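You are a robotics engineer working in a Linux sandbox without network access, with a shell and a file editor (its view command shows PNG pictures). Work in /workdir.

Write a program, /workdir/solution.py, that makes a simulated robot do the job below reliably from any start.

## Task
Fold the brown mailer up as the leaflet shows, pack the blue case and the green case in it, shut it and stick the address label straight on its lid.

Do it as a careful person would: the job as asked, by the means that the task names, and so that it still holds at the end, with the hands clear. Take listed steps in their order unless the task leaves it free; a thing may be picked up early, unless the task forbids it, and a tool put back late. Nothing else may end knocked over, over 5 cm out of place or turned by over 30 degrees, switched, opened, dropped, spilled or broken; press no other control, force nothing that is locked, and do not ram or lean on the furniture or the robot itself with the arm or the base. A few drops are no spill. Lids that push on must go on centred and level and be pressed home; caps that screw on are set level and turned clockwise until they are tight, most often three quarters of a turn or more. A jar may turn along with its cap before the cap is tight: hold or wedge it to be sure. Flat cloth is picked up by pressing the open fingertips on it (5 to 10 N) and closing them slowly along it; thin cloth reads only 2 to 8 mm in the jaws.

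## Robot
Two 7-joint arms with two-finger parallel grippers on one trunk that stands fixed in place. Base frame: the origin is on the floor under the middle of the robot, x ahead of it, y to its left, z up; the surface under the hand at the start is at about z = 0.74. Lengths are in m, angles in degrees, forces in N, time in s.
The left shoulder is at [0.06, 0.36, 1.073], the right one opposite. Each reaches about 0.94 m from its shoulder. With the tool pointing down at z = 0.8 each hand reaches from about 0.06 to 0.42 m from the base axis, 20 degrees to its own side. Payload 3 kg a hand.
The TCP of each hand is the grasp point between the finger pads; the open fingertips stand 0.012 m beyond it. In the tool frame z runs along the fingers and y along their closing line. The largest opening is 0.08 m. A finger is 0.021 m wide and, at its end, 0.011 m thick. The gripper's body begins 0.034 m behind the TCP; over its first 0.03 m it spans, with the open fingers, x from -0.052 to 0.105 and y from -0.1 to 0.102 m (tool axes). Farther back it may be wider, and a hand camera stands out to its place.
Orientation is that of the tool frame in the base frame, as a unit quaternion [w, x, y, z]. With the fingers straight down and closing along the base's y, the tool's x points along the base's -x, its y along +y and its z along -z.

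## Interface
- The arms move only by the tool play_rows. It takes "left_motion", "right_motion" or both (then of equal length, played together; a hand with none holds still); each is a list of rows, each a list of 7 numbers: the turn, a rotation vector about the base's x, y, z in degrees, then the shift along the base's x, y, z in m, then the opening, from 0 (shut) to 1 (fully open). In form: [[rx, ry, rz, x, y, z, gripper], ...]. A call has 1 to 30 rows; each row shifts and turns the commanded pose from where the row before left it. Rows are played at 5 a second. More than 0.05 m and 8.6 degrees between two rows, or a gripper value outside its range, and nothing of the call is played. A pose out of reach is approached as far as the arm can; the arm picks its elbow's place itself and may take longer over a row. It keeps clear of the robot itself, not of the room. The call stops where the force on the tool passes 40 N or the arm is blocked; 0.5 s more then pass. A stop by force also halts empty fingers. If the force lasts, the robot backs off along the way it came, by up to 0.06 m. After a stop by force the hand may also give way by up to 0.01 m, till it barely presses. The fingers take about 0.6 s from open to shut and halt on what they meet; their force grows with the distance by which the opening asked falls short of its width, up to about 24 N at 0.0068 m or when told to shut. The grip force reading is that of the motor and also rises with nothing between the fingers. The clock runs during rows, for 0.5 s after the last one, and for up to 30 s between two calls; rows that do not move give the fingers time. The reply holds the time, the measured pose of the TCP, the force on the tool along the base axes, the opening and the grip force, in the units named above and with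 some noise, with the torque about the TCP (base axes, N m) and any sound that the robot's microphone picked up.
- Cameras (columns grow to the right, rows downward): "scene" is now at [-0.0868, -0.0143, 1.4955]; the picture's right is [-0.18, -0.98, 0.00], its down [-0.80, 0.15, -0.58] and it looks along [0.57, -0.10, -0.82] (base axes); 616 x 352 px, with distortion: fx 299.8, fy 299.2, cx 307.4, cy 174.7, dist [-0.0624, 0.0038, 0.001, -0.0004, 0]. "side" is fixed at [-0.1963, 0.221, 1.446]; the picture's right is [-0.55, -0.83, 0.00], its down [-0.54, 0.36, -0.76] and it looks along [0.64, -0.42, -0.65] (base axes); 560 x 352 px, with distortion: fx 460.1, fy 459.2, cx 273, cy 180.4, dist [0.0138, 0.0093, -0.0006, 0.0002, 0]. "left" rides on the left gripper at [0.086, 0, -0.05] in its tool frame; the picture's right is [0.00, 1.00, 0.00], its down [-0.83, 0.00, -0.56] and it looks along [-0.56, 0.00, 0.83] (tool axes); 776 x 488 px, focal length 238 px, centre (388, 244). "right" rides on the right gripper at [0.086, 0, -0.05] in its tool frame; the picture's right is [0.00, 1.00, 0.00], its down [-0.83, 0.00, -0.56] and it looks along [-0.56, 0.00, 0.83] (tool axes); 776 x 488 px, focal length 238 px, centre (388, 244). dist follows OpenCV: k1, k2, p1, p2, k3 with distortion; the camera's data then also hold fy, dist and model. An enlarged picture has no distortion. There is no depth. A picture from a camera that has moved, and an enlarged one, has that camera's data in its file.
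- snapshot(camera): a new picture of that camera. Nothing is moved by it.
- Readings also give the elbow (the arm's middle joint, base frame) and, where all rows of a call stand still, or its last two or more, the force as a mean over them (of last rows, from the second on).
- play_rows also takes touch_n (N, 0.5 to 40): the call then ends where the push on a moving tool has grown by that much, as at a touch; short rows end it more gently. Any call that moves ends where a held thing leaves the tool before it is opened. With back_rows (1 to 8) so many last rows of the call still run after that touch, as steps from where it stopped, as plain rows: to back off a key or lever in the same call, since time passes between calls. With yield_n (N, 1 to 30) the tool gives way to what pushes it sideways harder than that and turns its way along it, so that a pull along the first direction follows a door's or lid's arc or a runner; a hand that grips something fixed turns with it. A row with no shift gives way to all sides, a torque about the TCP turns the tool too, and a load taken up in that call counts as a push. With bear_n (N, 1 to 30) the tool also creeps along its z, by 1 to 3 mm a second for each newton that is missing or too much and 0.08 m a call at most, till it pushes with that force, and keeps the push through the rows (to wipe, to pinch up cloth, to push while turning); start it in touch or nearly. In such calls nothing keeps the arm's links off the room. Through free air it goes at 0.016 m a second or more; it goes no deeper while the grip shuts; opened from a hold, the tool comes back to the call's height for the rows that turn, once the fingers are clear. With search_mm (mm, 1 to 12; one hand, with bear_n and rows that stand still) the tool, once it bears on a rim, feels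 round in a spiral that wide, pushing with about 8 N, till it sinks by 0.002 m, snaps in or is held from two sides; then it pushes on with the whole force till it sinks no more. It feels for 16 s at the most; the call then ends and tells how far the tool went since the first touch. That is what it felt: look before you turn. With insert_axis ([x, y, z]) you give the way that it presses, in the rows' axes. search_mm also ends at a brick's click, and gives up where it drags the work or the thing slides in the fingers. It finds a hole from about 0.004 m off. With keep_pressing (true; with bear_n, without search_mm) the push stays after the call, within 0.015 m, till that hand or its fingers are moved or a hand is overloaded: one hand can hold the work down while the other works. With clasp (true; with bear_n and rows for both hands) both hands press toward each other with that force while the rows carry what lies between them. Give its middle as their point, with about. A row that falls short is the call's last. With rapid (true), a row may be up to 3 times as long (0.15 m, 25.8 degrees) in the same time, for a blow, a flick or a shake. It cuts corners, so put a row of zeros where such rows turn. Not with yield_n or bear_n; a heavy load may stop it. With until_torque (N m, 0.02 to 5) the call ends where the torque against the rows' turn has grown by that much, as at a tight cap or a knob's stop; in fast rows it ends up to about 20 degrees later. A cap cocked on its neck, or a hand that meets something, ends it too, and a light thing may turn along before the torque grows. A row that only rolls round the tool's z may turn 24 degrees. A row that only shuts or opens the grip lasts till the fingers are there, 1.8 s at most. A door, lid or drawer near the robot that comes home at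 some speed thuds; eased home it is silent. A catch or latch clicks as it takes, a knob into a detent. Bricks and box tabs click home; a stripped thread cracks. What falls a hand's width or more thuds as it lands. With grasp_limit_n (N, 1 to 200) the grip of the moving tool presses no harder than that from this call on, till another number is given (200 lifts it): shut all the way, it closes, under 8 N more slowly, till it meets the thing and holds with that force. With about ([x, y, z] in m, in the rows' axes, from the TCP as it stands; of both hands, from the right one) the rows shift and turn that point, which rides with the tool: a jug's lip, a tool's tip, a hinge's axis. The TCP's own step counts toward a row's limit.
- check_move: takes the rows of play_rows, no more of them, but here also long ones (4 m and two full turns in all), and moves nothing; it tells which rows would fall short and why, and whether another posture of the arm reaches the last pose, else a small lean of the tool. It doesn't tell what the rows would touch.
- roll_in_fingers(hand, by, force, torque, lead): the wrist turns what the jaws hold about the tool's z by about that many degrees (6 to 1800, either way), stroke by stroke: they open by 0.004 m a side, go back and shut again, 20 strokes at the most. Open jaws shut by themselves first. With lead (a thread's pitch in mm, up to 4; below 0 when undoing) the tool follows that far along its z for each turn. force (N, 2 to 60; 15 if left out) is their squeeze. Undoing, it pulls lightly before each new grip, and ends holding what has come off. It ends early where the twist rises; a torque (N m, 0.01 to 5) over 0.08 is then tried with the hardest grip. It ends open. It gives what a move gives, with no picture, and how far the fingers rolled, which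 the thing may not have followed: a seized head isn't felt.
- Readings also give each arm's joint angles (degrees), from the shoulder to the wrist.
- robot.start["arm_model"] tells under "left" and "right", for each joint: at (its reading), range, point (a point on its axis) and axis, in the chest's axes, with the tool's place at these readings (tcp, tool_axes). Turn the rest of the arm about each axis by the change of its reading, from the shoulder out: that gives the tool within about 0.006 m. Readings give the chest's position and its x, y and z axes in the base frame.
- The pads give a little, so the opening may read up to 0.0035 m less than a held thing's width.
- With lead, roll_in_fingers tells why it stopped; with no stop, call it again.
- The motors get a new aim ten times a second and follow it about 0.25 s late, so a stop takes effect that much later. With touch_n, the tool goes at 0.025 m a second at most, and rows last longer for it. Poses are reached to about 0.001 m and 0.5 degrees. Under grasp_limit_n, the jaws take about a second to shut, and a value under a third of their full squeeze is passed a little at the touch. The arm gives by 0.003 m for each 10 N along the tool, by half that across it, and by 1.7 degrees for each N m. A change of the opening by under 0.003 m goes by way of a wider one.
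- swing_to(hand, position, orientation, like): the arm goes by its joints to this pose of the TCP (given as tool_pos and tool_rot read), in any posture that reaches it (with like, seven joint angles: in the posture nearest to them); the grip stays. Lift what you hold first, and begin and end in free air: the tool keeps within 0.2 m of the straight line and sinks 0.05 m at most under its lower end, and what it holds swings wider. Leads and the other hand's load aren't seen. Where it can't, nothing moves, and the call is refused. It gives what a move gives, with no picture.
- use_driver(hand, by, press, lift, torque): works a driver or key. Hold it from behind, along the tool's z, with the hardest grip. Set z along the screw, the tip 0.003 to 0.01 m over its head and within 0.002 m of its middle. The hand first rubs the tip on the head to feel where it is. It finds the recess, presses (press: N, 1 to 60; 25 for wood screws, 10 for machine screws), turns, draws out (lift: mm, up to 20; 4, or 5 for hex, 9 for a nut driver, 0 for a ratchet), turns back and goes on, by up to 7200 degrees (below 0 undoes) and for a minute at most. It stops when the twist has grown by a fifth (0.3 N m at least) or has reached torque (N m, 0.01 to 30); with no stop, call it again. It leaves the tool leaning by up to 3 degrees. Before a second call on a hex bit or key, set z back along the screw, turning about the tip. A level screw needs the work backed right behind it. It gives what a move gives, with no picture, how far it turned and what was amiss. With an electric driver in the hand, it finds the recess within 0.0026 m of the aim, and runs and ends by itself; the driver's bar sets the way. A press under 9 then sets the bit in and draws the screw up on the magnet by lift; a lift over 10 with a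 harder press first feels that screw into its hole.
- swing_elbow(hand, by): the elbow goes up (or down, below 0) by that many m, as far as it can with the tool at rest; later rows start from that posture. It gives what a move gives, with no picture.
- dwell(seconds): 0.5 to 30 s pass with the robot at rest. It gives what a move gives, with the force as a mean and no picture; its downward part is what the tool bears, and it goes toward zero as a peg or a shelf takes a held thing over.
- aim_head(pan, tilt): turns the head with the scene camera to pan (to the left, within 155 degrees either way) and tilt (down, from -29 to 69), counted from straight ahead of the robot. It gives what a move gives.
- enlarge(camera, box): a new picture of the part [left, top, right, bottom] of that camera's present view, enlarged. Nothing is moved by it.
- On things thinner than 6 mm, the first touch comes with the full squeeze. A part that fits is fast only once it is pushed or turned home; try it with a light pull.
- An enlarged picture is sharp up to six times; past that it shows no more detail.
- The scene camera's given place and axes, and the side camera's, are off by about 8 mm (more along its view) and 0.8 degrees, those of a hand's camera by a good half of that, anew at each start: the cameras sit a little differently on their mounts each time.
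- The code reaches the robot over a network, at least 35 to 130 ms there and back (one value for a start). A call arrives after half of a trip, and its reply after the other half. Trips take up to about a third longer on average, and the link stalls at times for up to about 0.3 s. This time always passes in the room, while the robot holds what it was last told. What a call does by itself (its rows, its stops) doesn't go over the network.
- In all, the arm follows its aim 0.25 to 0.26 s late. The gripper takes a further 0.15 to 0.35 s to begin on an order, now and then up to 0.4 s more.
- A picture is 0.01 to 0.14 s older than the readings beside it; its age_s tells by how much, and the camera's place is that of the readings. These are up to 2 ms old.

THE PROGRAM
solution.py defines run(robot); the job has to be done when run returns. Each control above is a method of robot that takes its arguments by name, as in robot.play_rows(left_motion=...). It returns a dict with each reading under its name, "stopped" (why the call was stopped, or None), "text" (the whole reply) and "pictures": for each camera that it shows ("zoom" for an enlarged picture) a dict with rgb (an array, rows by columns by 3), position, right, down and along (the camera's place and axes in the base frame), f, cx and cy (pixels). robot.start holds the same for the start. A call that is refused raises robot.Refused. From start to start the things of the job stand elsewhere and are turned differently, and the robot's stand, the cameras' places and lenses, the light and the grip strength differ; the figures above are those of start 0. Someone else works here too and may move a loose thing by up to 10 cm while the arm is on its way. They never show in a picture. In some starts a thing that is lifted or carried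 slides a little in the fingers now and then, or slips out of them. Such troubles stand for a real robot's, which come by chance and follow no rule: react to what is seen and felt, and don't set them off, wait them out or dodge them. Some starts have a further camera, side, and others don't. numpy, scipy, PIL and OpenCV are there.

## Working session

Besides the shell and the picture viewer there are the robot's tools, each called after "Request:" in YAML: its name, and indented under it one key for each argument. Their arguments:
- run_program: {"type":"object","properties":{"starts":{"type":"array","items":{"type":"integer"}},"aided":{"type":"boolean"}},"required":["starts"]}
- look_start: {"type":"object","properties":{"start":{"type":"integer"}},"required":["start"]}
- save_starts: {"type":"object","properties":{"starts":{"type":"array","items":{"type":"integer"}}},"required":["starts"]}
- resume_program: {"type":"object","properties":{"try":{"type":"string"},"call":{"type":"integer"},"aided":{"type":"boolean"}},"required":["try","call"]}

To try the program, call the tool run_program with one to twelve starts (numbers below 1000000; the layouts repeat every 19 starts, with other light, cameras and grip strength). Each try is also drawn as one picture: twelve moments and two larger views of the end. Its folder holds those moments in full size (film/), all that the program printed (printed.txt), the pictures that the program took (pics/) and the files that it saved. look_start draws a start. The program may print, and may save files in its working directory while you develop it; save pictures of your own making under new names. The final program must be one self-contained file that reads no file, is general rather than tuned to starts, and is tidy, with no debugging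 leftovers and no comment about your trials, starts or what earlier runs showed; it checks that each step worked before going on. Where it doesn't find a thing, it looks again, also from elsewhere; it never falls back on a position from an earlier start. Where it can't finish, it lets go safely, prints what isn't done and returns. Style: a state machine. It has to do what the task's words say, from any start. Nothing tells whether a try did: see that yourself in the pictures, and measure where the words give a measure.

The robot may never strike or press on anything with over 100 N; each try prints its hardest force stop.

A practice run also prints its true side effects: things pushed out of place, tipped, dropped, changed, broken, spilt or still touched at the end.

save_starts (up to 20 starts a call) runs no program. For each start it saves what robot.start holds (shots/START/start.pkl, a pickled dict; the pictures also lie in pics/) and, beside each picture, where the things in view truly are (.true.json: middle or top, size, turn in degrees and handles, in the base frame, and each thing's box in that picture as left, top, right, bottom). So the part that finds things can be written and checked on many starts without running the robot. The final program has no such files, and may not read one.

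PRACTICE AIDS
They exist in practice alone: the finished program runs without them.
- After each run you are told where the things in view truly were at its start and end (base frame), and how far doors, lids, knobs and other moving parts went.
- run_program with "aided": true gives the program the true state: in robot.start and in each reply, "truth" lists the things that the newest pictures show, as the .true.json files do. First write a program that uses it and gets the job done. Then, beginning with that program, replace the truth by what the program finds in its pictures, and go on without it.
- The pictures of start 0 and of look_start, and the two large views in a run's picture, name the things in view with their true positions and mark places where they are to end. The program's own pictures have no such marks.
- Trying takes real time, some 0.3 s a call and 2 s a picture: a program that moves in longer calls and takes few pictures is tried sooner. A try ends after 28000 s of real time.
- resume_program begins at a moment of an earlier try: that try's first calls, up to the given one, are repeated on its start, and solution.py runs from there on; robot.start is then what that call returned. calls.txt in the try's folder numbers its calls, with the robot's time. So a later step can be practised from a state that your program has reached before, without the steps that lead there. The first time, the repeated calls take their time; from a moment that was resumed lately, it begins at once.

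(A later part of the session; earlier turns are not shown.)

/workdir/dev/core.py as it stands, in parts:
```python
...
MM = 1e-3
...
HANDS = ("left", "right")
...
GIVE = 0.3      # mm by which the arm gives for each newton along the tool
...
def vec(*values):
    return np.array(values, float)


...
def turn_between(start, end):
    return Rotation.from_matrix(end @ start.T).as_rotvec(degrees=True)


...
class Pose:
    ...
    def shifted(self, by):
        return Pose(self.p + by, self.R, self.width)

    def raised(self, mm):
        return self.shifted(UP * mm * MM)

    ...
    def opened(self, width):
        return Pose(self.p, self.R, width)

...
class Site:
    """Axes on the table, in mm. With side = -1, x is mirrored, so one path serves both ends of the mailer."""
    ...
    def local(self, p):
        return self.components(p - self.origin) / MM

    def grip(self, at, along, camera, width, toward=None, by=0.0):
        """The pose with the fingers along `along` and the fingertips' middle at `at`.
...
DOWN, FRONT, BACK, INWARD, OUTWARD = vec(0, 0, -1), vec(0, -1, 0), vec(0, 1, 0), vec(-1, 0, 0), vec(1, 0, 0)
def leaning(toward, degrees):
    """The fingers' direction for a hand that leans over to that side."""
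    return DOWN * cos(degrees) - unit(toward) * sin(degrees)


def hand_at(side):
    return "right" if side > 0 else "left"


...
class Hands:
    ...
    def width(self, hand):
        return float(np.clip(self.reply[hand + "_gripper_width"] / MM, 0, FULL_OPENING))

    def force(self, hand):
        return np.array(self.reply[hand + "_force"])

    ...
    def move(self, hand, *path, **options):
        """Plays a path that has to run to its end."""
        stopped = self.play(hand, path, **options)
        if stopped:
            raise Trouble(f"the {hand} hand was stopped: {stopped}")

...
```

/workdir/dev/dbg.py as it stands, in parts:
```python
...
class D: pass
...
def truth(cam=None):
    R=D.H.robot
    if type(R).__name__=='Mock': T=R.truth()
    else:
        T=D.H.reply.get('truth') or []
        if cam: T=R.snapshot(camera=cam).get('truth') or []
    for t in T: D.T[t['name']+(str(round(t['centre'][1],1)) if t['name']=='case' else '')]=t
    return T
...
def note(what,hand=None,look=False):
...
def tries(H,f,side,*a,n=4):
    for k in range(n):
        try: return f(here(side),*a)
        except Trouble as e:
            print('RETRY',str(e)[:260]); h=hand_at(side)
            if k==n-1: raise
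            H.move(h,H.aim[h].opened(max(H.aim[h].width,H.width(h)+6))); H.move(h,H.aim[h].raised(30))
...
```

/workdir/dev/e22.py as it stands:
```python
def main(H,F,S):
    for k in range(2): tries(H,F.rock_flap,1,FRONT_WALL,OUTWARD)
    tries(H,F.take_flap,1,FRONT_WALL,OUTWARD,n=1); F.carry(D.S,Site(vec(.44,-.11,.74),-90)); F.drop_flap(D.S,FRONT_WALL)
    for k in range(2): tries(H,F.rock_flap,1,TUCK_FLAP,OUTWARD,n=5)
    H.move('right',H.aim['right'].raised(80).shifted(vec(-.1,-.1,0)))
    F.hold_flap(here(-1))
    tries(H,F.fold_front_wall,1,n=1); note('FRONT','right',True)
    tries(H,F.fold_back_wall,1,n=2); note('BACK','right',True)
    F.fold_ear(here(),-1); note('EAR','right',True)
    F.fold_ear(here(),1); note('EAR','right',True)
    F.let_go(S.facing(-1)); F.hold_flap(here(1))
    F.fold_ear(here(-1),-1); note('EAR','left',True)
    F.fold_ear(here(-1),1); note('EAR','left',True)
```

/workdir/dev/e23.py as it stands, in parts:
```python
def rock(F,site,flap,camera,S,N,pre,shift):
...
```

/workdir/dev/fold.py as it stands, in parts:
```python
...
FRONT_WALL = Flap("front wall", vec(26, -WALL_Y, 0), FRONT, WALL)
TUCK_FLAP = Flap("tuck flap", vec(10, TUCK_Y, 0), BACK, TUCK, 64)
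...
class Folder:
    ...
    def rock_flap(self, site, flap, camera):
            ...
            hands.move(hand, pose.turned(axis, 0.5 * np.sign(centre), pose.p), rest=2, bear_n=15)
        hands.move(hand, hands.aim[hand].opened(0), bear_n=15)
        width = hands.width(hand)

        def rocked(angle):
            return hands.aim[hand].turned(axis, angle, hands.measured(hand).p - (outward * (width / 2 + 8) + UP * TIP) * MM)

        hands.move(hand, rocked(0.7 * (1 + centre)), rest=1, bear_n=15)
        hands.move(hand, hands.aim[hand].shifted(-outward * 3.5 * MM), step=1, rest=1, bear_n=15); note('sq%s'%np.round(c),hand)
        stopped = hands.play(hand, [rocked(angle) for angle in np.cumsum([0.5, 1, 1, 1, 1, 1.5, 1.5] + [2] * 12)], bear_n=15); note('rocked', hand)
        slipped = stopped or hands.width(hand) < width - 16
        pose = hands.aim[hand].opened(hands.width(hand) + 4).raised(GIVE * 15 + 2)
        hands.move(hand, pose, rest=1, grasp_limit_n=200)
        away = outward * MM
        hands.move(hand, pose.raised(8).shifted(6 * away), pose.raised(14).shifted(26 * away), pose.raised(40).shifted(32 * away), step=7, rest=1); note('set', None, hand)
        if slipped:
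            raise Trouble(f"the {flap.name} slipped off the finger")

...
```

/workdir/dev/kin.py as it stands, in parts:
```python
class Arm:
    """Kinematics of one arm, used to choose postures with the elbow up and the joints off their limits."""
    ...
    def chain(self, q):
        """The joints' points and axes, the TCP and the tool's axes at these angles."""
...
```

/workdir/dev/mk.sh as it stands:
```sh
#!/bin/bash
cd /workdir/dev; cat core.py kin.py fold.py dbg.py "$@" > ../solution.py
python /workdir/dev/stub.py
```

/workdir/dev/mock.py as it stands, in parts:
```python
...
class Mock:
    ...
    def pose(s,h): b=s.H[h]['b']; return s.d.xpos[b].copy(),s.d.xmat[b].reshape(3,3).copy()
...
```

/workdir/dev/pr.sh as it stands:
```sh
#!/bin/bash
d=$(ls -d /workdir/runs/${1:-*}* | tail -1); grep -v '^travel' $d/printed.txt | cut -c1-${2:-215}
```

```bash
cd /workdir; dev/pr.sh | head -40
```

```text
sq[73. 24.] t=23 r p[ 24.8 -64.5  14.3] e[-1.2 -0.2  5. ] F[ 1.3 -5.2 16.5] T[50.7 -9.1 -6. ] w65.6 
rocked   t=27 r p[ 25.8 -50.4  30.1] e[-0.2  5.2  1.9] F[-0.4  3.7 14.6] T[46.8  2.4  3. ] w50.6 
set      t=32  | fw=9 @[-1.  1.  1.] -0 0
RETRY the front wall slipped off the finger
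RETRY the right hand was stopped: stopped in row 3 (right hand): the force on the tool passed its limit at 40 N (the readings are from after the stop); the commanded pose is now the measured one
RETRY the right hand was stopped: stopped in row 3 (right hand): the force on the tool passed its limit at 40 N (the readings are from after the stop); the commanded pose is now the measured one
RETRY the right hand was stopped: stopped in row 5 (right hand): the force on the tool passed its limit at 40 N (the readings are from after the stop); the commanded pose is now the measured one
TROUBLE the right hand was stopped: stopped in row 5 (right hand): the force on the tool passed its limit at 40 N (the readings are from after the stop); the commanded pose is now the measured one ["right joints all
trouble  t=102 l p[-279.5   29.8  264.3] e[0. 0. 0.] F[ 0.1 -0.6 -0.4] T[-3.9 -1.  -4. ] w79.9 
trouble  t=102 r p[ 24.9 -67.1  14.7] e[0. 0. 0.] F[-0.5 -0.8  0.7] T[-1.2  0.7 -1. ] w69.4  | fw=9 @[-1.  4.  2.] -0 0
```

```bash
cd /workdir/dev; python - <<'E'
s=open('fold.py').read()
s=s.replace('''        hands.move(hand, hands.aim[hand].shifted(-outward * 3.5 * MM), step=1, rest=1, bear_n=15); note('sq%s'%np.round(c),hand)
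''','''        lacking = 2.5 - hands.force(hand) @ outward
        if lacking > 1:
            hands.move(hand, hands.aim[hand].shifted(-outward * min(lacking / 2, 2.5) * MM), step=1, rest=1, bear_n=15)
        note('sq%s %.1f'%(np.round(c),lacking),hand)
''')
open('fold.py','w').write(s)
s=open('dbg.py').read()
s+='''def crease(H,F,flap,side=1,least=22):
    for k in range(7):
        try: tries(H,F.rock_flap,side,flap,OUTWARD,n=1)
        except Trouble: h=hand_at(side); H.move(h,H.aim[h].raised(25),grasp_limit_n=200)
        if D.T['brown mailer '+flap.name]['now']>=least: return
'''
open('dbg.py','w').write(s)
s=open('e22.py').read()
s=s.replace('for k in range(2): tries(H,F.rock_flap,1,FRONT_WALL,OUTWARD)','crease(H,F,FRONT_WALL)').replace('for k in range(2): tries(H,F.rock_flap,1,TUCK_FLAP,OUTWARD,n=5)','crease(H,F,TUCK_FLAP)')
open('e22.py','w').write(s)
E
./mk.sh e22.py
```

```text
stub ok 115 ["TROUBLE the front wall is not between the fingers ['']"]
```

Request:
run_program:
  starts: [8]
  aided: true

```text
start 8: the program crashed; ended at 28 s after 16 calls; force stops 1, the hardest at 40 N; side effects: none; picture: runs/042_start8/film.png
truly, at the start (base frame, m): brown mailer middle [0.528, -0.121, 0.741], turned -104.0 degrees; case middle [0.734, 0.2, 0.748], turned 80.0 degrees; brown mailer inside top [0.532, -0.122, 0.743], turned -104.0 degrees; case middle [0.669, 0.064, 0.748], turned -111.0 degrees; address label middle [0.65, -0.473, 0.815], turned -63.0 degrees; brown mailer left inner wall middle [0.571, 0.051, 0.741], turned to -0.0 degrees (shut 90.0, open 0.0); guide pin middle [0.54, 0.315, 0.792], turned -90.0 degrees; brown mailer left wall top middle [0.563, 0.02, 0.741], turned to -0.0 degrees (shut 90.0, open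 0.0); small black plate middle [0.655, 0.325, 0.76], turned -90.0 degrees; guide pin middle [0.49, 0.315, 0.792], turned -90.0 degrees; brown mailer left outer wall middle [0.555, -0.011, 0.741], turned to -0.0 degrees (shut 90.0, open 0.0); brown mailer left back ear middle [0.623, -0.042, 0.741], turned to 0.0 degrees (shut 90.0, open 0.0); pin block middle [0.515, 0.315, 0.752], turned -90.0 degrees; brown mailer right inner wall middle [0.486, -0.292, 0.741], turned to -0.0 degrees (shut 90.0, open 0.0); brown mailer right wall top middle [0.494, -0.261, 0.741], turned to -0.0 degrees (shut 90.0, open 0.0); brown mailer right back ear middle [0.575, -0.235, 0.741], turned to 0.0 degrees (shut 90.0, open 0.0)
truly, at the end (base frame, m): brown mailer middle [0.532, -0.119, 0.742], turned -103.0 degrees; case middle [0.734, 0.2, 0.748], turned 80.0 degrees; brown mailer inside top [0.536, -0.12, 0.743], turned -103.0 degrees; case middle [0.669, 0.064, 0.748], turned -111.0 degrees; address label middle [0.65, -0.473, 0.815], turned -63.0 degrees; brown mailer front wall middle [0.461, -0.103, 0.749], turned to 15.2 degrees (shut 90.0, open 0.0); brown mailer right front ear middle [0.439, -0.2, 0.749], turned to 0.1 degrees (shut 90.0, open 0.0); brown mailer right outer wall middle [0.506, -0.229, 0.742], turned to 0.2 degrees (shut 90.0, open 0.0); brown mailer left front ear middle [0.485, -0.006, 0.749], turned to 0.0 degrees (shut 90.0, open 0.0); brown mailer right wall top middle [0.499, -0.26, 0.742], turned to -0.1 degrees (shut 90.0, open 0.0); brown mailer back wall middle [0.605, -0.137, 0.742], turned to -0.0 degrees (shut 90.0, open 0.0); brown mailer right back ear middle [0.58, -0.233, 0.742], turned to 0.4 degrees (shut 90.0, open 0.0); brown mailer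 left outer wall middle [0.558, -0.01, 0.742], turned to 0.3 degrees (shut 90.0, open 0.0); brown mailer right inner wall middle [0.492, -0.291, 0.742], turned to -0.1 degrees (shut 90.0, open 0.0); brown mailer left wall top middle [0.566, 0.021, 0.742], turned to -0.0 degrees (shut 90.0, open 0.0); brown mailer left back ear middle [0.626, -0.039, 0.742], turned to 0.1 degrees (shut 90.0, open 0.0)
truly, parts that move: brown mailer left inner wall turns from 90 (shut) to 0 (open) degrees: -0 at the start, -0 to -0 on the way, -0 at the end; brown mailer left wall top turns from 90 (shut) to 0 (open) degrees: -0 at the start, -0 to -0 on the way, -0 at the end; brown mailer left outer wall turns from 90 (shut) to 0 (open) degrees: -0 at the start, -0 to -0 on the way, 0 at the end; brown mailer left back ear turns from 90 (shut) to 0 (open) degrees: 0 at the start, 0 to 0 on the way, 0 at the end; brown mailer right inner wall turns from 90 (shut) to 0 (open) degrees: -0 at the start, -0 to -0 on the way, -0 at the end; brown mailer right wall top turns from 90 (shut) to 0 (open) degrees: -0 at the start, -0 to -0 on the way, -0 at the end; brown mailer right back ear turns from 90 (shut) to 0 (open) degrees: 0 at the start, 0 to 0 on the way, 0 at the end; brown mailer front wall turns from 90 (shut) to 0 (open) degrees: 0 at the start, 0 to 0 on the way, 0 at the end
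travel   t=2 r p[ 25.6 -68.8  82.3] e[-0.4 -0.7  0.3] F[-0.2 -0.5  0.1] T[ 1.2 -0.7 -3. ] w80.0 q[ 28  14   2 146  -7  19 -40] elbow[ 20. -29. 136.] 
sq[89. 17.] -2.1 t=21 r p[ 25.8 -67.5  13.5] e[-0.2  0.4  4.9] F[ 2.1 -4.6 16.2] T[43.6 -9.8 -4. ] w71.0 
rocked   t=26 r p[ 25.2 -54.5  33.2] e[-0.8  4.   4.2] F[ 1.6  1.1 21.2] T[73.3  3.8 22. ] w66.1 
RETRY the right hand was stopped: stopped in row 1 (right hand): the force on the tool passed its limit at 40 N (the readings are from after the stop); the commanded pose is now the measured one
Traceback (most recent call last):
  File "solution.py", line 585, in run
    try: main(D.H,D.F,D.S)
         ~~~~^^^^^^^^^^^^^
  File "solution.py", line 603, in main
    crease(H,F,FRONT_WALL)
    ~~~~~~^^^^^^^^^^^^^^^^
  File "solution.py", line 601, in crease
    if D.T['brown mailer '+flap.name]['now']>=least: return
       ~~~^^^^^^^^^^^^^^^^^^^^^^^^^^^
KeyError: 'brown mailer front wall'
```

```bash
cd /workdir; dev/pr.sh | head -40
```

```text
sq[89. 17.] -2.1 t=21 r p[ 25.8 -67.5  13.5] e[-0.2  0.4  4.9] F[ 2.1 -4.6 16.2] T[43.6 -9.8 -4. ] w71.0 
rocked   t=26 r p[ 25.2 -54.5  33.2] e[-0.8  4.   4.2] F[ 1.6  1.1 21.2] T[73.3  3.8 22. ] w66.1 
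RETRY the right hand was stopped: stopped in row 1 (right hand): the force on the tool passed its limit at 40 N (the readings are from after the stop); the commanded pose is now the measured one
Traceback (most recent call last):
  File "solution.py", line 585, in run
    try: main(D.H,D.F,D.S)
         ~~~~^^^^^^^^^^^^^
  File "solution.py", line 603, in main
    crease(H,F,FRONT_WALL)
    ~~~~~~^^^^^^^^^^^^^^^^
  File "solution.py", line 601, in crease
    if D.T['brown mailer '+flap.name]['now']>=least: return
       ~~~^^^^^^^^^^^^^^^^^^^^^^^^^^^
KeyError: 'brown mailer front wall'
```

```bash
cd /workdir/dev; python - <<'E'
s=open('fold.py').read()
s=s.replace('''        pose = hands.aim[hand].opened(hands.width(hand) + 4).raised(GIVE * 15 + 2)
        hands.move(hand, pose, rest=1, grasp_limit_n=200)
''','''        pose = hands.aim[hand].opened(hands.width(hand) + 4).raised(GIVE * 15 + 2)
        hands.move(hand, pose.opened(0), rest=1)
        hands.move(hand, pose, grasp_limit_n=200)
''')
open('fold.py','w').write(s)
s=open('dbg.py').read()
s=s.replace("if D.T['brown mailer '+flap.name]['now']>=least","truth(hand_at(side)) if 'brown mailer '+flap.name not in D.T else 0\n        if D.T.get('brown mailer '+flap.name,{}).get('now',0)>=least")
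open('dbg.py','w').write(s)
E
./mk.sh e22.py
```

```text
stub ok 122 ["TROUBLE the front wall is not between the fingers ['']"]
```

Request:
run_program:
  starts: [8]
  aided: true

```text
start 8: the program ran to its end; ended at 358 s after 240 calls; force stops 0; side effects: order box right roll is still touched; picture: runs/043_start8/film.png
truly, at the start (base frame, m): brown mailer middle [0.528, -0.121, 0.741], turned -104.0 degrees; case middle [0.734, 0.2, 0.748], turned 80.0 degrees; brown mailer inside top [0.532, -0.122, 0.743], turned -104.0 degrees; case middle [0.669, 0.064, 0.748], turned -111.0 degrees; address label middle [0.65, -0.473, 0.815], turned -63.0 degrees; brown mailer left inner wall middle [0.571, 0.051, 0.741], turned to -0.0 degrees (shut 90.0, open 0.0); guide pin middle [0.54, 0.315, 0.792], turned -90.0 degrees; brown mailer left wall top middle [0.563, 0.02, 0.741], turned to -0.0 degrees (shut 90.0, open 0.0); small black plate middle [0.655, 0.325, 0.76], turned -90.0 degrees; guide pin middle [0.49, 0.315, 0.792], turned -90.0 degrees; brown mailer left outer wall middle [0.555, -0.011, 0.741], turned to -0.0 degrees (shut 90.0, open 0.0); brown mailer left back ear middle [0.623, -0.042, 0.741], turned to 0.0 degrees (shut 90.0, open 0.0); pin block middle [0.515, 0.315, 0.752], turned -90.0 degrees; brown mailer right inner wall middle [0.486, -0.292, 0.741], turned to -0.0 degrees (shut 90.0, open 0.0); brown mailer right wall top middle [0.494, -0.261, 0.741], turned to -0.0 degrees (shut 90.0, open 0.0); brown mailer right back ear middle [0.575, -0.235, 0.741], turned to 0.0 degrees (shut 90.0, open 0.0)
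truly, at the end (base frame, m): brown mailer middle [0.505, -0.097, 0.742], turned -88.0 degrees; case middle [0.734, 0.2, 0.748], turned 80.0 degrees; brown mailer inside top [0.509, -0.097, 0.743], turned -88.0 degrees; case middle [0.669, 0.064, 0.748], turned -111.0 degrees; address label middle [0.65, -0.473, 0.815], turned -63.0 degrees; brown mailer right wall top middle [0.51, -0.242, 0.741], turned to -0.4 degrees (shut 90.0, open 0.0); brown mailer right outer wall middle [0.509, -0.21, 0.741], turned to -0.0 degrees (shut 90.0, open 0.0); brown mailer right inner wall middle [0.511, -0.273, 0.742], turned to 1.5 degrees (shut 90.0, open 0.0); brown mailer right front ear middle [0.46, -0.198, 0.769], turned to 5.1 degrees (shut 90.0, open 0.0); brown mailer left lid wing middle [0.584, -0.002, 0.836], turned to 5.1 degrees (shut 90.0, open 0.0); brown mailer right back ear middle [0.547, -0.177, 0.775], turned to 86.5 degrees (shut 90.0, open 0.0); brown mailer left back ear middle [0.542, -0.018, 0.775], turned to 95.3 degrees (shut 90.0, open 0.0); brown mailer left wall top middle [0.501, 0.048, 0.742], turned to 1.2 degrees (shut 90.0, open 0.0); brown mailer left inner wall middle [0.5, 0.079, 0.743], turned to 1.2 degrees (shut 90.0, open 0.0); brown mailer left outer wall middle [0.502, 0.015, 0.742], turned to -0.2 degrees (shut 90.0, open 0.0); brown mailer right lid wing middle [0.588, -0.187, 0.837], turned to 10.7 degrees (shut 90.0, open 0.0)
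truly, parts that move: brown mailer left inner wall turns from 90 (shut) to 0 (open) degrees: -0 at the start, -0 to -0 on the way, -0 at the end; brown mailer left wall top turns from 90 (shut) to 0 (open) degrees: -0 at the start, -0 to -0 on the way, 0 at the end; brown mailer left outer wall turns from 90 (shut) to 0 (open) degrees: -0 at the start, -0 to -0 on the way, 0 at the end; brown mailer left back ear turns from 90 (shut) to 0 (open) degrees: 0 at the start, 0 to 0 on the way, 0 at the end; brown mailer right inner wall turns from 90 (shut) to 0 (open) degrees: -0 at the start, -0 to -0 on the way, 0 at the end; brown mailer right wall top turns from 90 (shut) to 0 (open) degrees: -0 at the start, -0 to -0 on the way, 0 at the end; brown mailer right back ear turns from 90 (shut) to 0 (open) degrees: 0 at the start, 0 to 0 on the way, 0 at the end; brown mailer front wall turns from 90 (shut) to 0 (open) degrees: 0 at the start, 0 to 0 on the way, 0 at the end
=-6 rfe=12 fw=94 rwt=1 llw=2 @[-19.  28.   1.] 5 0
EAR      t=292 r p[158.2 -39.7  67.9] e[ 0.2 -0.1 -0.2] F[-1.2  0.1  0.2] T[-0.9  2.   3. ] w52.6  | lfe=-6 rfe=9 rwt=1 llw=1 fw=82 @[-18.  33.   2.] 7 0
travel   t=296 r p[158.6 102.6 142.4] e[0.3 0.5 0.4] F[ 0.2 -0.1  0.4] T[ 0.2  1.  -1. ] w46.6 q[ -5  32   2 111  62  74  38] elbow[ 30. -38. 129.] 
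swept    t=302 r p[79.1 47.5 38.8] e[ 3.5 -0.6  1.2] F[9.7 0.4 2.2] T[-4.8 45.4  7. ] w46.9  | lwt=1 rbe=132 lfe=-9 rlw=9 bw=78 rwt=1 lid=8 @[-3. -8.  5.] -3 2
squeezed t=305 r p[78.1 46.  37.9] e[ 2.5 -2.6  0.3] F[ 5.1 -0.   1.4] T[-11.1  25.1   8. ] w10.2  | rbe=159 lwt=1 low=2 lfe=-10 rlw=20 bw=80 rwt=1 rfe=4 @[-3. -1.  4.] -1 2
EAR      t=308 r p[156.2  38.5  69.8] e[-1.8 -1.1  1.7] F[0.2 0.4 0.2] T[-4.4 -2.3  6. ] w52.2  | lwt=1 lfe=-11 rlw=8 rbe=87 rwt=1 rfe=5 @[-1. -6.  2.] -3 0
travel   t=316 r p[142.5  -0.  121.9] e[-0.5 -0.  -0.1] F[-0.9  0.4  0. ] T[-1.   0.1  1. ] w64.5 q[   3    9    8  143   46   34 -124] elbow[ 19. -34. 137.] 
hold     t=324 r p[143.2  -0.7  18.8] e[ 0.1 -0.7  6.8] F[-0.9 -6.5 22.8] T[-5.2 -2.6 -2. ] w64.1 
travel   t=330 l p[-157.7 -101.   142.4] e[0.6 1.1 0.4] F[ 0.3  0.9 -0.1] T[1.3 2.9 1. ] w45.9 q[ 23   4   8 155 114  51  21] elbow[ 15.  31. 138.] 
swept    t=336 l p[-88.  -46.4  38. ] e[-12.4   1.7   0.4] F[-22.5  -4.7   4.6] T[11.3  3.  74. ] w45.6  | row=1 riw=1 lfe=29 rfe=4 rbe=86 low=-7 lwt=4 fw=106 liw=2 rlw=13 @[10. 15.  4.] -4 2
squeezed t=338 l p[-79.8 -47.   38.7] e[-4.2  1.6  1.1] F[-7.7 -1.1  2.8] T[15.8  8.6 42. ] w8.5  | row=1 riw=1 lfe=22 rfe=5 rbe=86 low=-4 fw=106 lwt=3 rlw=13 liw=1 @[ 9. 16.  3.] -5 1
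EAR      t=342 l p[-156.7  -40.8   71. ] e[ 1.3 -1.2  2.9] F[-0.1  0.6  0.6] T[3.3 3.7 2. ] w52.4  | riw=1 rfe=5 rbe=86 lfe=12 lwt=1 liw=1 rlw=26 fw=82 @[ 8. 24.  2.] -8 0
travel   t=346 l p[-159.1  101.4  141.9] e[-0.8 -0.7 -0.1] F[ 0.1  0.1 -0.4] T[-4.2  3.8 -1. ] w46.6 q[ 14  33   3 110  81  59  43] elbow[ 29.  30. 129.] 
swept    t=352 l p[-81.   47.1  37.3] e[-5.4 -1.  -0.3] F[-11.3   0.8  -1.5] T[ -6.6 -50.4   1. ] w46.4  | rwt=2 lbe=135 riw=1 rfe=5 rbe=86 llw=-7 bw=72 lwt=1 lfe=12 @[-2. -8.  9.] 3 3
squeezed t=355 l p[-79.3  43.6  35.8] e[-3.7 -5.  -1.8] F[-9.4 -7.6  0.6] T[ -36.9   -2.8 -144. ] w14.1  | lbe=172 row=2 riw=2 rfe=5 rbe=86 bw=66 llw=14 lwt=1 lfe=11 @[-1. -8.  8.] 3 3
EAR      t=358 l p[-156.8   38.6   68.2] e[ 1.2 -1.   0.1] F[-0.5  0.6  0.7] T[-1. -1.  1.] w52.1  | riw=2 rfe=5 llw=5 rbe=86 lbe=95 lwt=1 liw=1 rlw=11 @[ -2. -13.   2.] 5 0
```

```bash
cd /workdir; dev/pr.sh | head -40
```

```text
sq[51.  3.] -1.4 t=19 r p[ 26.1 -68.4  13.8] e[ 0.1 -0.6  4.6] F[ 2.2 -3.9 15.2] T[41.2 -4.2  1. ] w71.0 
rocked   t=24 r p[ 24.8 -53.3  31.5] e[-1.2  5.3  2.6] F[-1.   5.6 15.8] T[52.2  5.7  9. ] w52.9 
set      t=29  | fw=6 @[-1. -2.  2.] -0 0
RETRY the front wall slipped off the finger
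sq[36. 10.] -2.5 t=52 r p[ 25.1 -68.9  13.8] e[-0.9 -1.1  4.2] F[ 1.3 -5.  14.1] T[42.5 -4.7  4. ] w69.9 
rocked   t=56 r p[ 24.3 -54.2  32.8] e[-1.7  4.3  3.8] F[ 1.1  0.6 20.9] T[73.7 10.5 28. ] w64.0 
set      t=62  | fw=19 @[-1.  3.  2.] 0 0
sq[24.] -1.5 t=80 r p[ 25.9 -67.6  14.3] e[-0.1  0.2  4.7] F[ 0.9 -4.  15.5] T[40.5 -5.4 -1. ] w52.9 
rocked   t=84 r p[ 25.  -55.4  30.2] e[-1.   3.7  3.8] F[ 0.6  0.4 19.7] T[63.8  0.4  5. ] w49.3 
LEFT TOOL row 2 of 2 w 46.8
set      t=91 ['stopped in row 2 (right hand): the held thing left the tool; the commanded pose is now the measured oneclock: 86.8'] | fw=24 @[-1.  8.  2.] -0 0
under    t=98 r p[ 26.1 -78.4  27.4] e[ 0.1  0.5 -0.4] F[ 0.2  0.4 -0.6] T[2.7 1.7 2. ] w46.2  | fw=24 @[0. 0. 2.] -0 0
taken    t=102 r p[ 25.  -70.5  51.3] e[-1.   0.2 -0.3] F[-0.2 -0.9  1.3] T[17.7 -4.9 -2. ] w2.3  | fw=62 @[0. 0. 2.] -0 1
upright  t=105 r p[ 25.8 -45.1  60.7] e[-0.2  0.5  1.2] F[-0.3 -0.5  0.9] T[16.7 -5.1 -6. ] w2.3  | fw=86 bw=2 @[0. 2. 3.] -0 2
loose    t=111 r p[  50.  -157.1   88.6] e[ 0.1  0.5 -0.9] F[0.6 0.5 0.3] T[0.5 2.2 3. ] w50.0  | fw=47 @[  7. -74.   2.] 15 0
sq[-6.] 1.9 t=132 r p[  9.9 211.7  13.6] e[-0.1  3.3  3.9] F[ 0.5  2.1 13.3] T[-43.   -1.4  -1. ] w61.9 
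rocked   t=136 r p[  9.1 197.5  26. ] e[-0.9 -3.7  3. ] F[ 2.  -4.3 14.7] T[-33.1  -3.5  -2. ] w32.0 
set      t=141  | tuck=2 @[ 0. 10.  2.] 0 0
RETRY the tuck flap slipped off the finger
sq[1.] 2.5 t=162 r p[ 10.1 212.8  14. ] e[0.1 4.7 4.5] F[ 0.3  2.2 15.3] T[-45.   -1.2   4. ] w63.5 
rocked   t=166 r p[  8.6 198.1  31.6] e[-1.4 -1.4  5.9] F[ 3.4 -3.7 20.1] T[-79.    0.4   0. ] w58.6 
set      t=172  | tuck=17 @[-2. -2.  2.] -0 0
sq[41. -6.] 2.5 t=195 r p[  8.7 211.6  13.5] e[-1.3  3.5  4.8] F[ 1.   2.2 16.2] T[-45.1  -4.1   1. ] w62.9 
rocked   t=199 r p[  8.6 197.2  30.8] e[-1.4 -2.2  4.9] F[ 3.2 -5.4 17.4] T[-65.1  -4.7   2. ] w52.9 
set      t=204  | tuck=28 @[ -1. -11.   2.] -0 0
hold     t=219 l p[-143.4   -0.4   17.6] e[-0.4 -0.4  8. ] F[-2.5 -5.  26.7] T[-20.7  17.4   2. ] w63.8 
90       t=227 r p[ 28.6 -59.6  58.1] e[ 0.5 -1.5 -1.2] F[ 0.3 -1.7  0.6] T[-2.  1.  5.] w0.0  | liw=1 fw=85 @[0. 3. 2.] 0 0
over     t=230 r p[ 27.4 -20.6  41.2] e[-0.6  1.6  5.5] F[ 0.1 -1.2 10.8] T[13.9 -7.2  1. ] w0.0  | lwt=-1 fw=140 liw=1 lfe=-5 rfe=-5 @[0. 3. 1.] 0 0
15N      t=232 r p[ 27.9 -19.2  39.7] e[-0.2  3.   4.3] F[-1.1  1.  14.3] T[12.9 -7.2  3. ] w0.0  | lwt=-1 fw=142 liw=1 lfe=-11 rfe=-11 @[0. 3. 1.] 0 0
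26N      t=234 r p[ 27.3 -17.4  34.6] e[-0.8  4.8  6.6] F[ 2.   3.4 22. ] T[ 24.7 -17.4   1. ] w0.0  | lwt=-1 fw=147 liw=1 lfe=-21 rfe=-21 @[0. 3. 1.] 0 0
FRONT    t=236 r p[ 28.  -73.3  74. ] e[-0.1 -0.7 -3.8] F[-0.5 -0.1  0.8] T[1.1 3.  0. ] w0.0  | lwt=-1 liw=1 fw=82 lfe=-6 rfe=-6 @[0. 3. 2.] 0 0
RETRY the right hand was stopped: stopped (right hand): the arm was blocked; the commanded pose is now the measured one
pad      t=249 r p[ 11.3 209.6  19.1] e[-0.8 -0.4  1.8] F[0.2 0.7 0.5] T[0. 2. 3.] w59.7  | tuck=28 liw=1 lfe=-6 fw=82 @[0. 0. 2.] 0 0
60       t=252 r p[ 12.6 186.3  40.7] e[0.5 0.7 1.4] F[2.2 3.3 2. ] T[ 7.1  2.9 -4. ] w59.9  | tuck=57 liw=1 lfe=-6 @[-1. -3.  2.] 0 0
pinch    t=261 r p[ 10.4 189.   43.2] e[-1.7 -2.2  1.1] F[-1.6 -2.   2.2] T[-22.1  -3.6   0. ] w4.1  | tuck=85 lfe=-6 fw=82 @[ 2. -5.  2.] 0 0
90       t=265 r p[ 12.   44.3 187.7] e[-0.1  0.3  0.5] F[-3.6  1.8  0.7] T[ 18.7  37.7 -41. ] w2.4  | tuck=3 lfe=-6 lid=7 bw=82 fw=82 @[ 4. -7.  2.] -1 0
over     t=269 r p[ 10.1 -95.3  96.8] e[-1.9  1.8  1.9] F[0.8 2.7 4.2] T[ 26.1   5.5 -11. ] w2.1  | tuck=-67 lbe=-7 lid=28 lfe=-6 fw=61 rfe=-6 @[ 4. -4.  2.] 0 0
BACK     t=274 r p[ 12.4  59.3 230.3] e[ 0.4 -0.4 -0.1] F[0.3 0.8 0. ] T[-1.  2.  1.] w40.1  | tuck=-13 lfe=-6 lid=11 bw=72 fw=65 @[ 5. -0.  2.] 1 0
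swept    t=285 r p[ 77.3 -47.7  38.5] e[1.7 0.4 0.9] F[4.5 0.8 1.4] T[  1.9  -3.1 -19. ] w45.9  | lfe=-7 rfe=9 fw=97 rwt=1 llw=2 @[-19.  28.   1.] 5 0
squeezed t=289 r p[ 77.4 -48.1  38.7] e[1.8 0.5 1.1] F[3.5 1.2 3.1] T[ 17.7  -9.6 -12. ] w9.8  | lfe=-6 rfe=12 fw=94 rwt=1 llw=2 @[-19.  28.   1.] 5 0
```

```bash
cd /workdir; ls runs/043*/film; grep -n "^travel" runs/043*/printed.txt | sed -n 8,12p | cut -c1-200; awk '$2>233 && $2<263' runs/043*/calls.txt | tr '\n' ';'; awk '$2>272 && $2<280' runs/043*/calls.txt | tr '\n' ';'; ls runs/043*/pics/*zoom*.png
```

```text
00_0s.png
01_24s.png
02_43s.png
03_74s.png
04_102s.png
05_130s.png
06_173s.png
07_206s.png
08_242s.png
09_308s.png
10_324s.png
11_358s.png
33:travel   t=212 l p[-143.5   -0.3  123.2] e[-0.5 -0.3  1.2] F[-0.6  0.1  1. ] T[ 2.1  3.  -3. ] w63.8 q[  31   14    8  139   58   20 -104] elbow[ 19.  27. 136.] 
35:travel   t=224 r p[  27.8 -111.4  101.6] e[-0.3 -0.5 -0.4] F[ 0.3 -1.4 -0.3] T[-0. -1.  3.] w0.0 q[ 38   0   4 164  38  12 -86] elbow[ 12. -31. 139.] 
42:travel   t=246 r p[ 13.8 219.  102.4] e[1.7 1.  0.4] F[-0.3  0.5  0.2] T[-2.1 -4.  -1. ] w59.7 q[ 16  37   5 102  10  39 -79] elbow[ 30. -29. 128.] 
49:travel   t=280 r p[ 158.9 -102.2  141.8] e[ 0.6 -0.1 -0.2] F[-0.5  0.3  0.4] T[ 2.9 -2.1  1. ] w45.7 q[ -9   0  -2 160  68  68  20] elbow[ 14. -38. 139.] 
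53:travel   t=296 r p[158.6 102.6 142.4] e[0.3 0.5 0.4] F[ 0.2 -0.1  0.4] T[ 0.2  1.  -1. ] w46.6 q[ -5  32   2 111  62  74  38] elbow[ 30. -38. 129.] 
148 234.1 s play_rows;149 234.3 s snapshot;150 236.1 s play_rows;151 236.3 s snapshot;152 236.4 s enlarge;153 236.6 s snapshot;154 236.7 s snapshot;155 238.2 s play_rows;156 239.9 s swing_to;157 241.0 s play_rows;158 241.8 s play_rows;159 241.9 s snapshot;160 242.1 s snapshot;161 244.0 s play_rows;162 246.0 s swing_to;163 247.1 s play_rows;164 248.9 s play_rows;165 249.1 s snapshot;166 251.7 s play_rows;167 251.8 s snapshot;168 254.8 s play_rows;169 260.6 s play_rows;170 260.7 s snapshot;176 273.6 s play_rows;177 274.4 s play_rows;178 274.6 s enlarge;179 274.7 s snapshot;180 274.9 s snapshot;181 276.5 s play_rows;182 279.6 s swing_to;runs/043_start8/pics/181_zoom.png
runs/043_start8/pics/202_zoom.png
runs/043_start8/pics/204_zoom.png
runs/043_start8/pics/209_zoom.png
runs/043_start8/pics/217_zoom.png
runs/043_start8/pics/219_zoom.png
runs/043_start8/pics/223_zoom.png
runs/043_start8/pics/231_zoom.png
runs/043_start8/pics/233_zoom.png
runs/043_start8/pics/237_zoom.png
runs/043_start8/pics/255_zoom.png
runs/043_start8/pics/257_zoom.png
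runs/043_start8/pics/261_zoom.png
runs/043_start8/pics/269_zoom.png
runs/043_start8/pics/271_zoom.png
runs/043_start8/pics/274_zoom.png
```

```bash
cd /workdir; python - <<'E'
import cv2,numpy as np
a=cv2.imread('runs/043_start8/film/08_242s.png'); print(a.shape)
ims=[a]+[cv2.imread('runs/043_start8/pics/%d_zoom.png'%i) for i in (181,204,209,217,231,274)]
ims=[cv2.resize(i,(520,300)) for i in ims]; ims=ims[:1]+ims[1:6]
cv2.imwrite('/tmp/m.png',np.vstack([np.hstack(ims[:3]),np.hstack(ims[3:6])]))
E
```

```text
(400, 640, 3)
```

View /tmp/m.png

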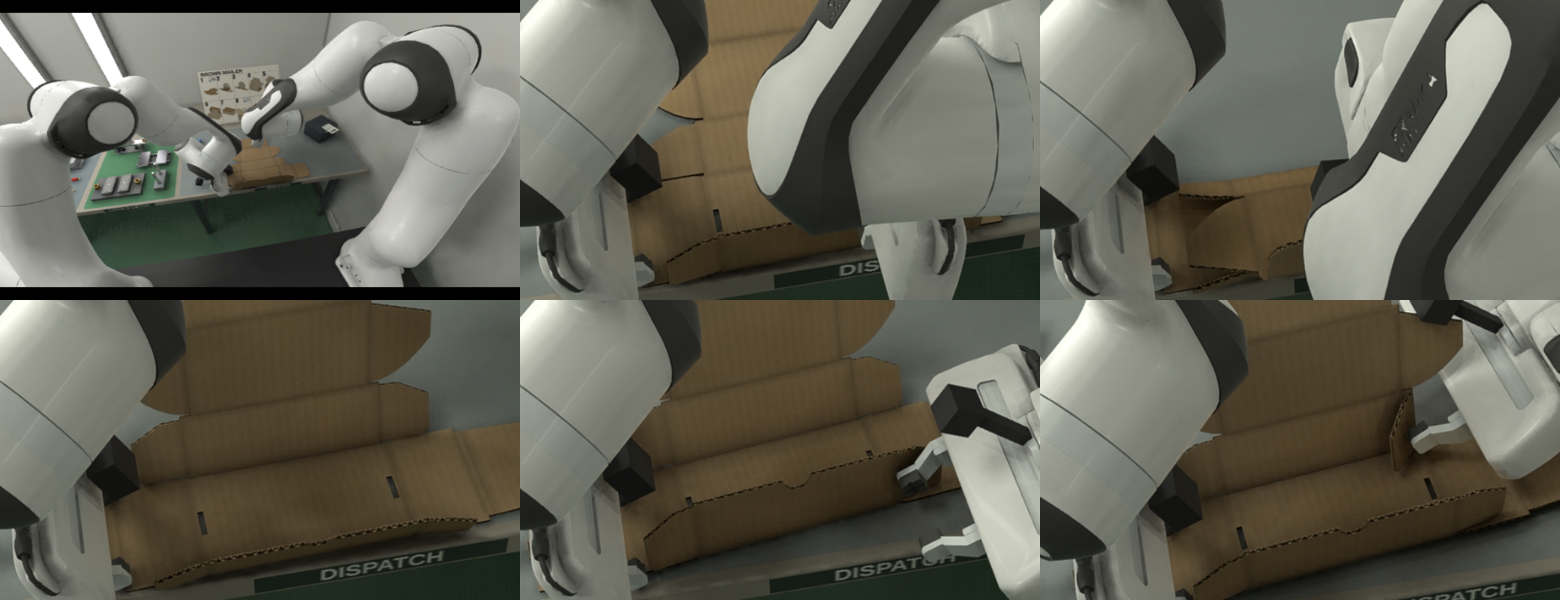

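```bash
cd /workdir/dev; cat > clear.py <<'E'
import ast,numpy as np
src=''.join(open('/workdir/dev/'+f).read() for f in('core.py','kin.py','fold.py')); exec(src)
np.set_printoptions(precision=3,suppress=True,linewidth=200)
model=ast.literal_eval(open('/workdir/runs/002_start4/printed.txt').read().split('\n')[1]); rep={'chest position':[0,0,1.0723],'chest axes':np.eye(3)}
ARM={h:Arm(model[h],rep) for h in HANDS}
def balls(arm,q):
    P,A,t,R=arm.chain(q); w=P[5]-A[5]*((P[5]-P[4])@A[5]); out=[]
    def seg(n,a,b,r): out.extend((n,a+(b-a)*s,r) for s in np.linspace(0,1,max(2,int(np.linalg.norm(b-a)/.02))))
    seg('upper',P[1],P[2],.06); seg('elbow',P[3]-A[3]*.06,P[3]+A[3]*.06,.06); seg('fore',w-A[4]*.33,w-A[4]*.2,.06)
    seg('bulge',w-A[4]*.2+BS*A[5]*.07,w+BS*A[5]*.085,.045); seg('w',w,w+BS*A[5]*.06,.052); seg('l6',w,t-R[:,2]*.21,.052); seg('l7',t-R[:,2]*.25,t-R[:,2]*.13,.045)
    for z in(.055,.085): seg('hand',t-R[:,2]*z-R[:,1]*.078,t-R[:,2]*z+R[:,1]*.078,.026)
    seg('cam',t+R@[.03,0,-.097],t+R@[.095,0,-.067],.018); seg('blk',t+R@[-.038,0,-.06],t+R@[-.038,0,-.07],.017)
    return out
BS=-1
def gap(ql,qr):
    a,b=balls(ARM['left'],ql),balls(ARM['right'],qr); d=np.linalg.norm(np.array([x[1] for x in a])[:,None]-np.array([x[1] for x in b]),axis=2)-np.array([x[2] for x in a])[:,None]-[x[2] for x in b]
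    i,j=np.unravel_index(d.argmin(),d.shape); return round(d.min()*1000),a[i][0],b[j][0]
if __name__=='__main__':
    P,A,t,R=ARM['right'].chain(np.radians([0,0,0,90,0,90,0])); print(P,A,t,sep='\n'); print(model['right']['range'])
    r=np.radians
    for ql,a,b in(([31,14,8,139,58,20,-104],[38,0,4,164,38,12,-86],[16,37,5,102,10,39,-79]),([21,31,10,111,34,34,-96],[26,12,2,144,-1,24,-55],[15,63,3,54,-3,64,-66])):
        for BS in(1,-1): print(BS,[gap(r(ql),r(a)*(1-s)+r(b)*s) for s in np.linspace(0,1,5)])
E
python clear.py
```

```text
[[ 0.06  -0.36   1.072]
 [ 0.06  -0.36   1.072]
 [ 0.06  -0.36   1.388]
 [ 0.143 -0.36   1.388]
 [ 0.526 -0.36   1.471]
 [ 0.526 -0.36   1.471]
 [ 0.614 -0.36   1.364]]
[[ 0.  0.  1.]
 [-0.  1.  0.]
 [-0. -0.  1.]
 [-0.  1. -0.]
 [ 1.  0.  0.]
 [-0.  1. -0.]
 [ 0. -0. -1.]]
[ 0.614 -0.36   1.264]
[[-164.0, 164.0], [-99.0, 99.0], [-164.0, 164.0], [6.0, 174.0], [-164.0, 164.0], [-33.0, 179.0], [-209.0, 119.0]]
1 [(103, 'fore', 'hand'), (43, 'fore', 'blk'), (45, 'fore', 'blk'), (67, 'fore', 'hand'), (126, 'fore', 'hand')]
-1 [(64, 'bulge', 'hand'), (1, 'bulge', 'blk'), (0, 'bulge', 'blk'), (27, 'bulge', 'hand'), (105, 'bulge', 'hand')]
1 [(98, 'fore', 'hand'), (26, 'fore', 'blk'), (9, 'fore', 'blk'), (26, 'fore', 'hand'), (58, 'fore', 'hand')]
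-1 [(59, 'bulge', 'hand'), (-10, 'bulge', 'blk'), (-18, 'bulge', 'hand'), (9, 'bulge', 'hand'), (58, 'fore', 'hand')]
```

```bash
cd /workdir; python - <<'E'
import cv2,numpy as np
ims=[cv2.imread(p) for p in('runs/043_start8/film/00_0s.png','runs/043_start8/film/09_308s.png','runs/043_start8/film/11_358s.png','shots/0/pics/000_scene.png')]
ims=[cv2.resize(i,(780,480)) for i in ims]
cv2.imwrite('/tmp/m.png',np.vstack([np.hstack(ims[:2]),np.hstack(ims[2:])]))
E
```

```text
(no output)
```

View /tmp/m.png

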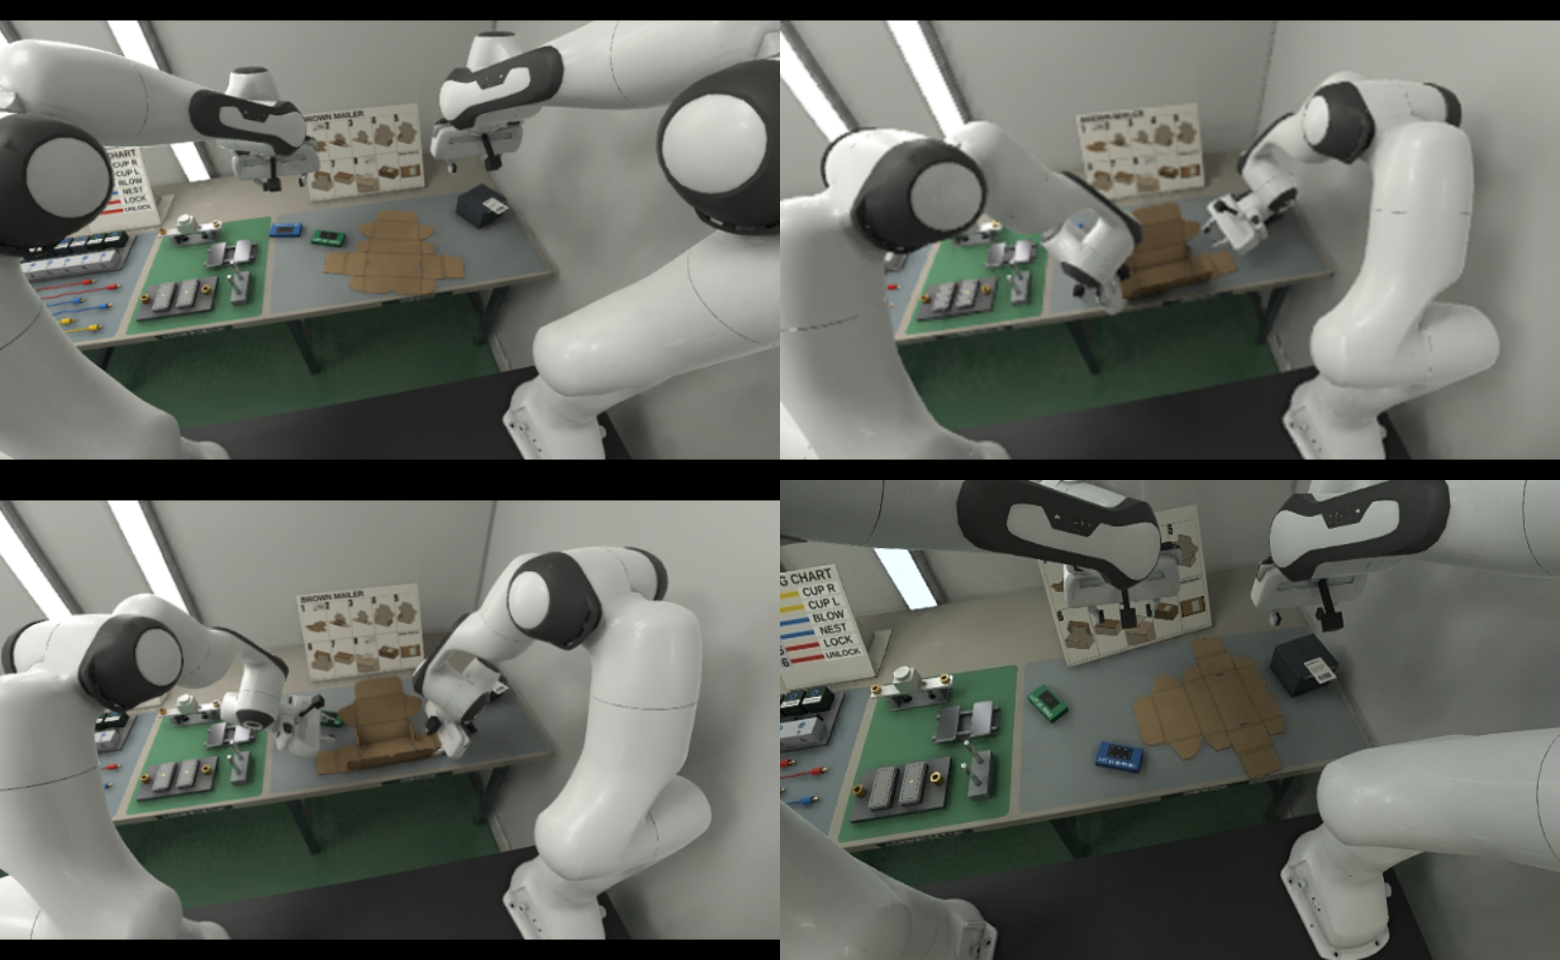

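```bash
cd /workdir/dev; python - <<'E'
s=open('clear.py').read()
s=s.replace("def balls(arm,q):\n","def balls(arm,q):\n    BS=1 if arm is ARM['right'] else -1\n")
s=s[:s.index("if __name__")]
s+='''def family(arm,pose,q3s=(-60,-40,-20,0,20,40,60)):
    out=[]
    for q3 in q3s:
        best=None
        for roll in(-140,-45,60):
            def res(q):
                P,A,t,R=arm.chain(q); return np.r_[(t-pose.p)*300,np.radians(turn_between(pose.R,R))*60,(q[2]-np.radians(q3))*5]
            f=least_squares(res,np.radians([20,20,q3,110,0,55,roll]),bounds=(arm.low+.02,arm.high-.02),max_nfev=60)
            if f.cost<.05 and (best is None or abs(f.x[4])<abs(best[4])): best=f.x
        out.append(best)
    return out
'''
open('clear.py','w').write(s)
E
python - <<'E'
exec(open('/workdir/dev/clear.py').read())
print(ARM['left'].chain(np.radians([0,0,0,90,0,90,0]))[1].round(),model['left']['range'])
for cx in(.33,.47,.57):
  for lean in(0,12,25):
    S=Site(vec(cx,-.06,.74),-90,-1); pose=S.grip((138,0,6),leaning(OUTWARD,lean),OUTWARD,64); o=''
    for q in family(ARM['left'],pose):
        if q is None: o+='      -          '; continue
        b=balls(ARM['left'],q); k=min((x for x in b if x[1][2]<1.2),key=lambda x:S.local(x[1])[0]-x[2]*1000); l=S.local(k[1]); o+='%4.0f@%4.0f,%3.0f q6=%2.0f|'%(l[0]-k[2]*1000,l[1],l[2],np.degrees(q[5]))
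    print(cx,lean,o)
E
```

```text
[[ 0.  0. -1.]
 [ 0.  1.  0.]
 [ 0. -0. -1.]
 [ 0.  1.  0.]
 [-1.  0.  0.]
 [ 0.  1. -0.]
 [-0.  0.  1.]] [[-164.0, 164.0], [-99.0, 99.0], [-164.0, 164.0], [6.0, 174.0], [-164.0, 164.0], [-33.0, 179.0], [-209.0, 119.0]]
0.33 0   -6@ -72,225 q6=40|   4@ -83,225 q6=20|  26@-102,225 q6=10|  83@  -0, 78 q6= 5|  83@   0, 78 q6=10|  52@  -2,-85 q6=20| -44@ -27,-27 q6=40|
0.33 12   25@ -39,244 q6=42|  23@ -31,245 q6=24|  20@   5, 47 q6=14|   6@ -16, 45 q6= 7|  99@   0, 84 q6=-9|  82@   9,-103 q6=10| -28@ -25,-25 q6=35|
0.33 25   75@  -4,256 q6=50|  76@  16,256 q6=33|  72@  57, 57 q6=25| 117@   0, 87 q6=-28| 117@  -0, 87 q6=-23| 111@-173, 32 q6=-20| -20@-212,-39 q6=-24|
0.47 0  -11@ -65,225 q6=48|   2@ -81,225 q6=29|  28@-103,225 q6=20|  54@ -66, 33 q6=16|  59@  12,-86 q6=20|   8@  21,-63 q6=29| -80@  19,  6 q6=48|
0.47 12   25@ -38,244 q6=52|  26@ -42,244 q6=32|  30@   9, 52 q6=21|  23@ -32, 45 q6=13|  59@ -87, 34 q6= 6|  54@   1,-89 q6=16| -43@  19, -9 q6=38|
0.47 25   47@-394,443 q6=59|  75@  -4,256 q6=40|  73@  56, 65 q6=29|  49@  35, 61 q6=20|  22@ -16,-83 q6=12|  48@ -94,-103 q6=-1|      -          
0.57 0  -10@ -66,225 q6=55|   2@ -82,225 q6=38|  23@  -6, 49 q6=28|  33@ -36, 44 q6=25|  27@  47,-65 q6=28| -22@  54,-37 q6=38| -94@  59, 34 q6=55|
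0.57 12   27@ -44,244 q6=58|  30@ -51,243 q6=40|  37@  23, 62 q6=28|  31@ -18, 52 q6=21|  48@ -55, 44 q6=17|  23@  30,-65 q6=25| -51@  54, 12 q6=43|
0.57 25   46@-422,395 q6=65|  76@ -19,256 q6=47|  77@ -24,255 q6=35|  52@  31, 67 q6=25|  35@ -10, 63 q6=16|  42@ -16,-92 q6=12| -19@  46,-12 q6=33|
```

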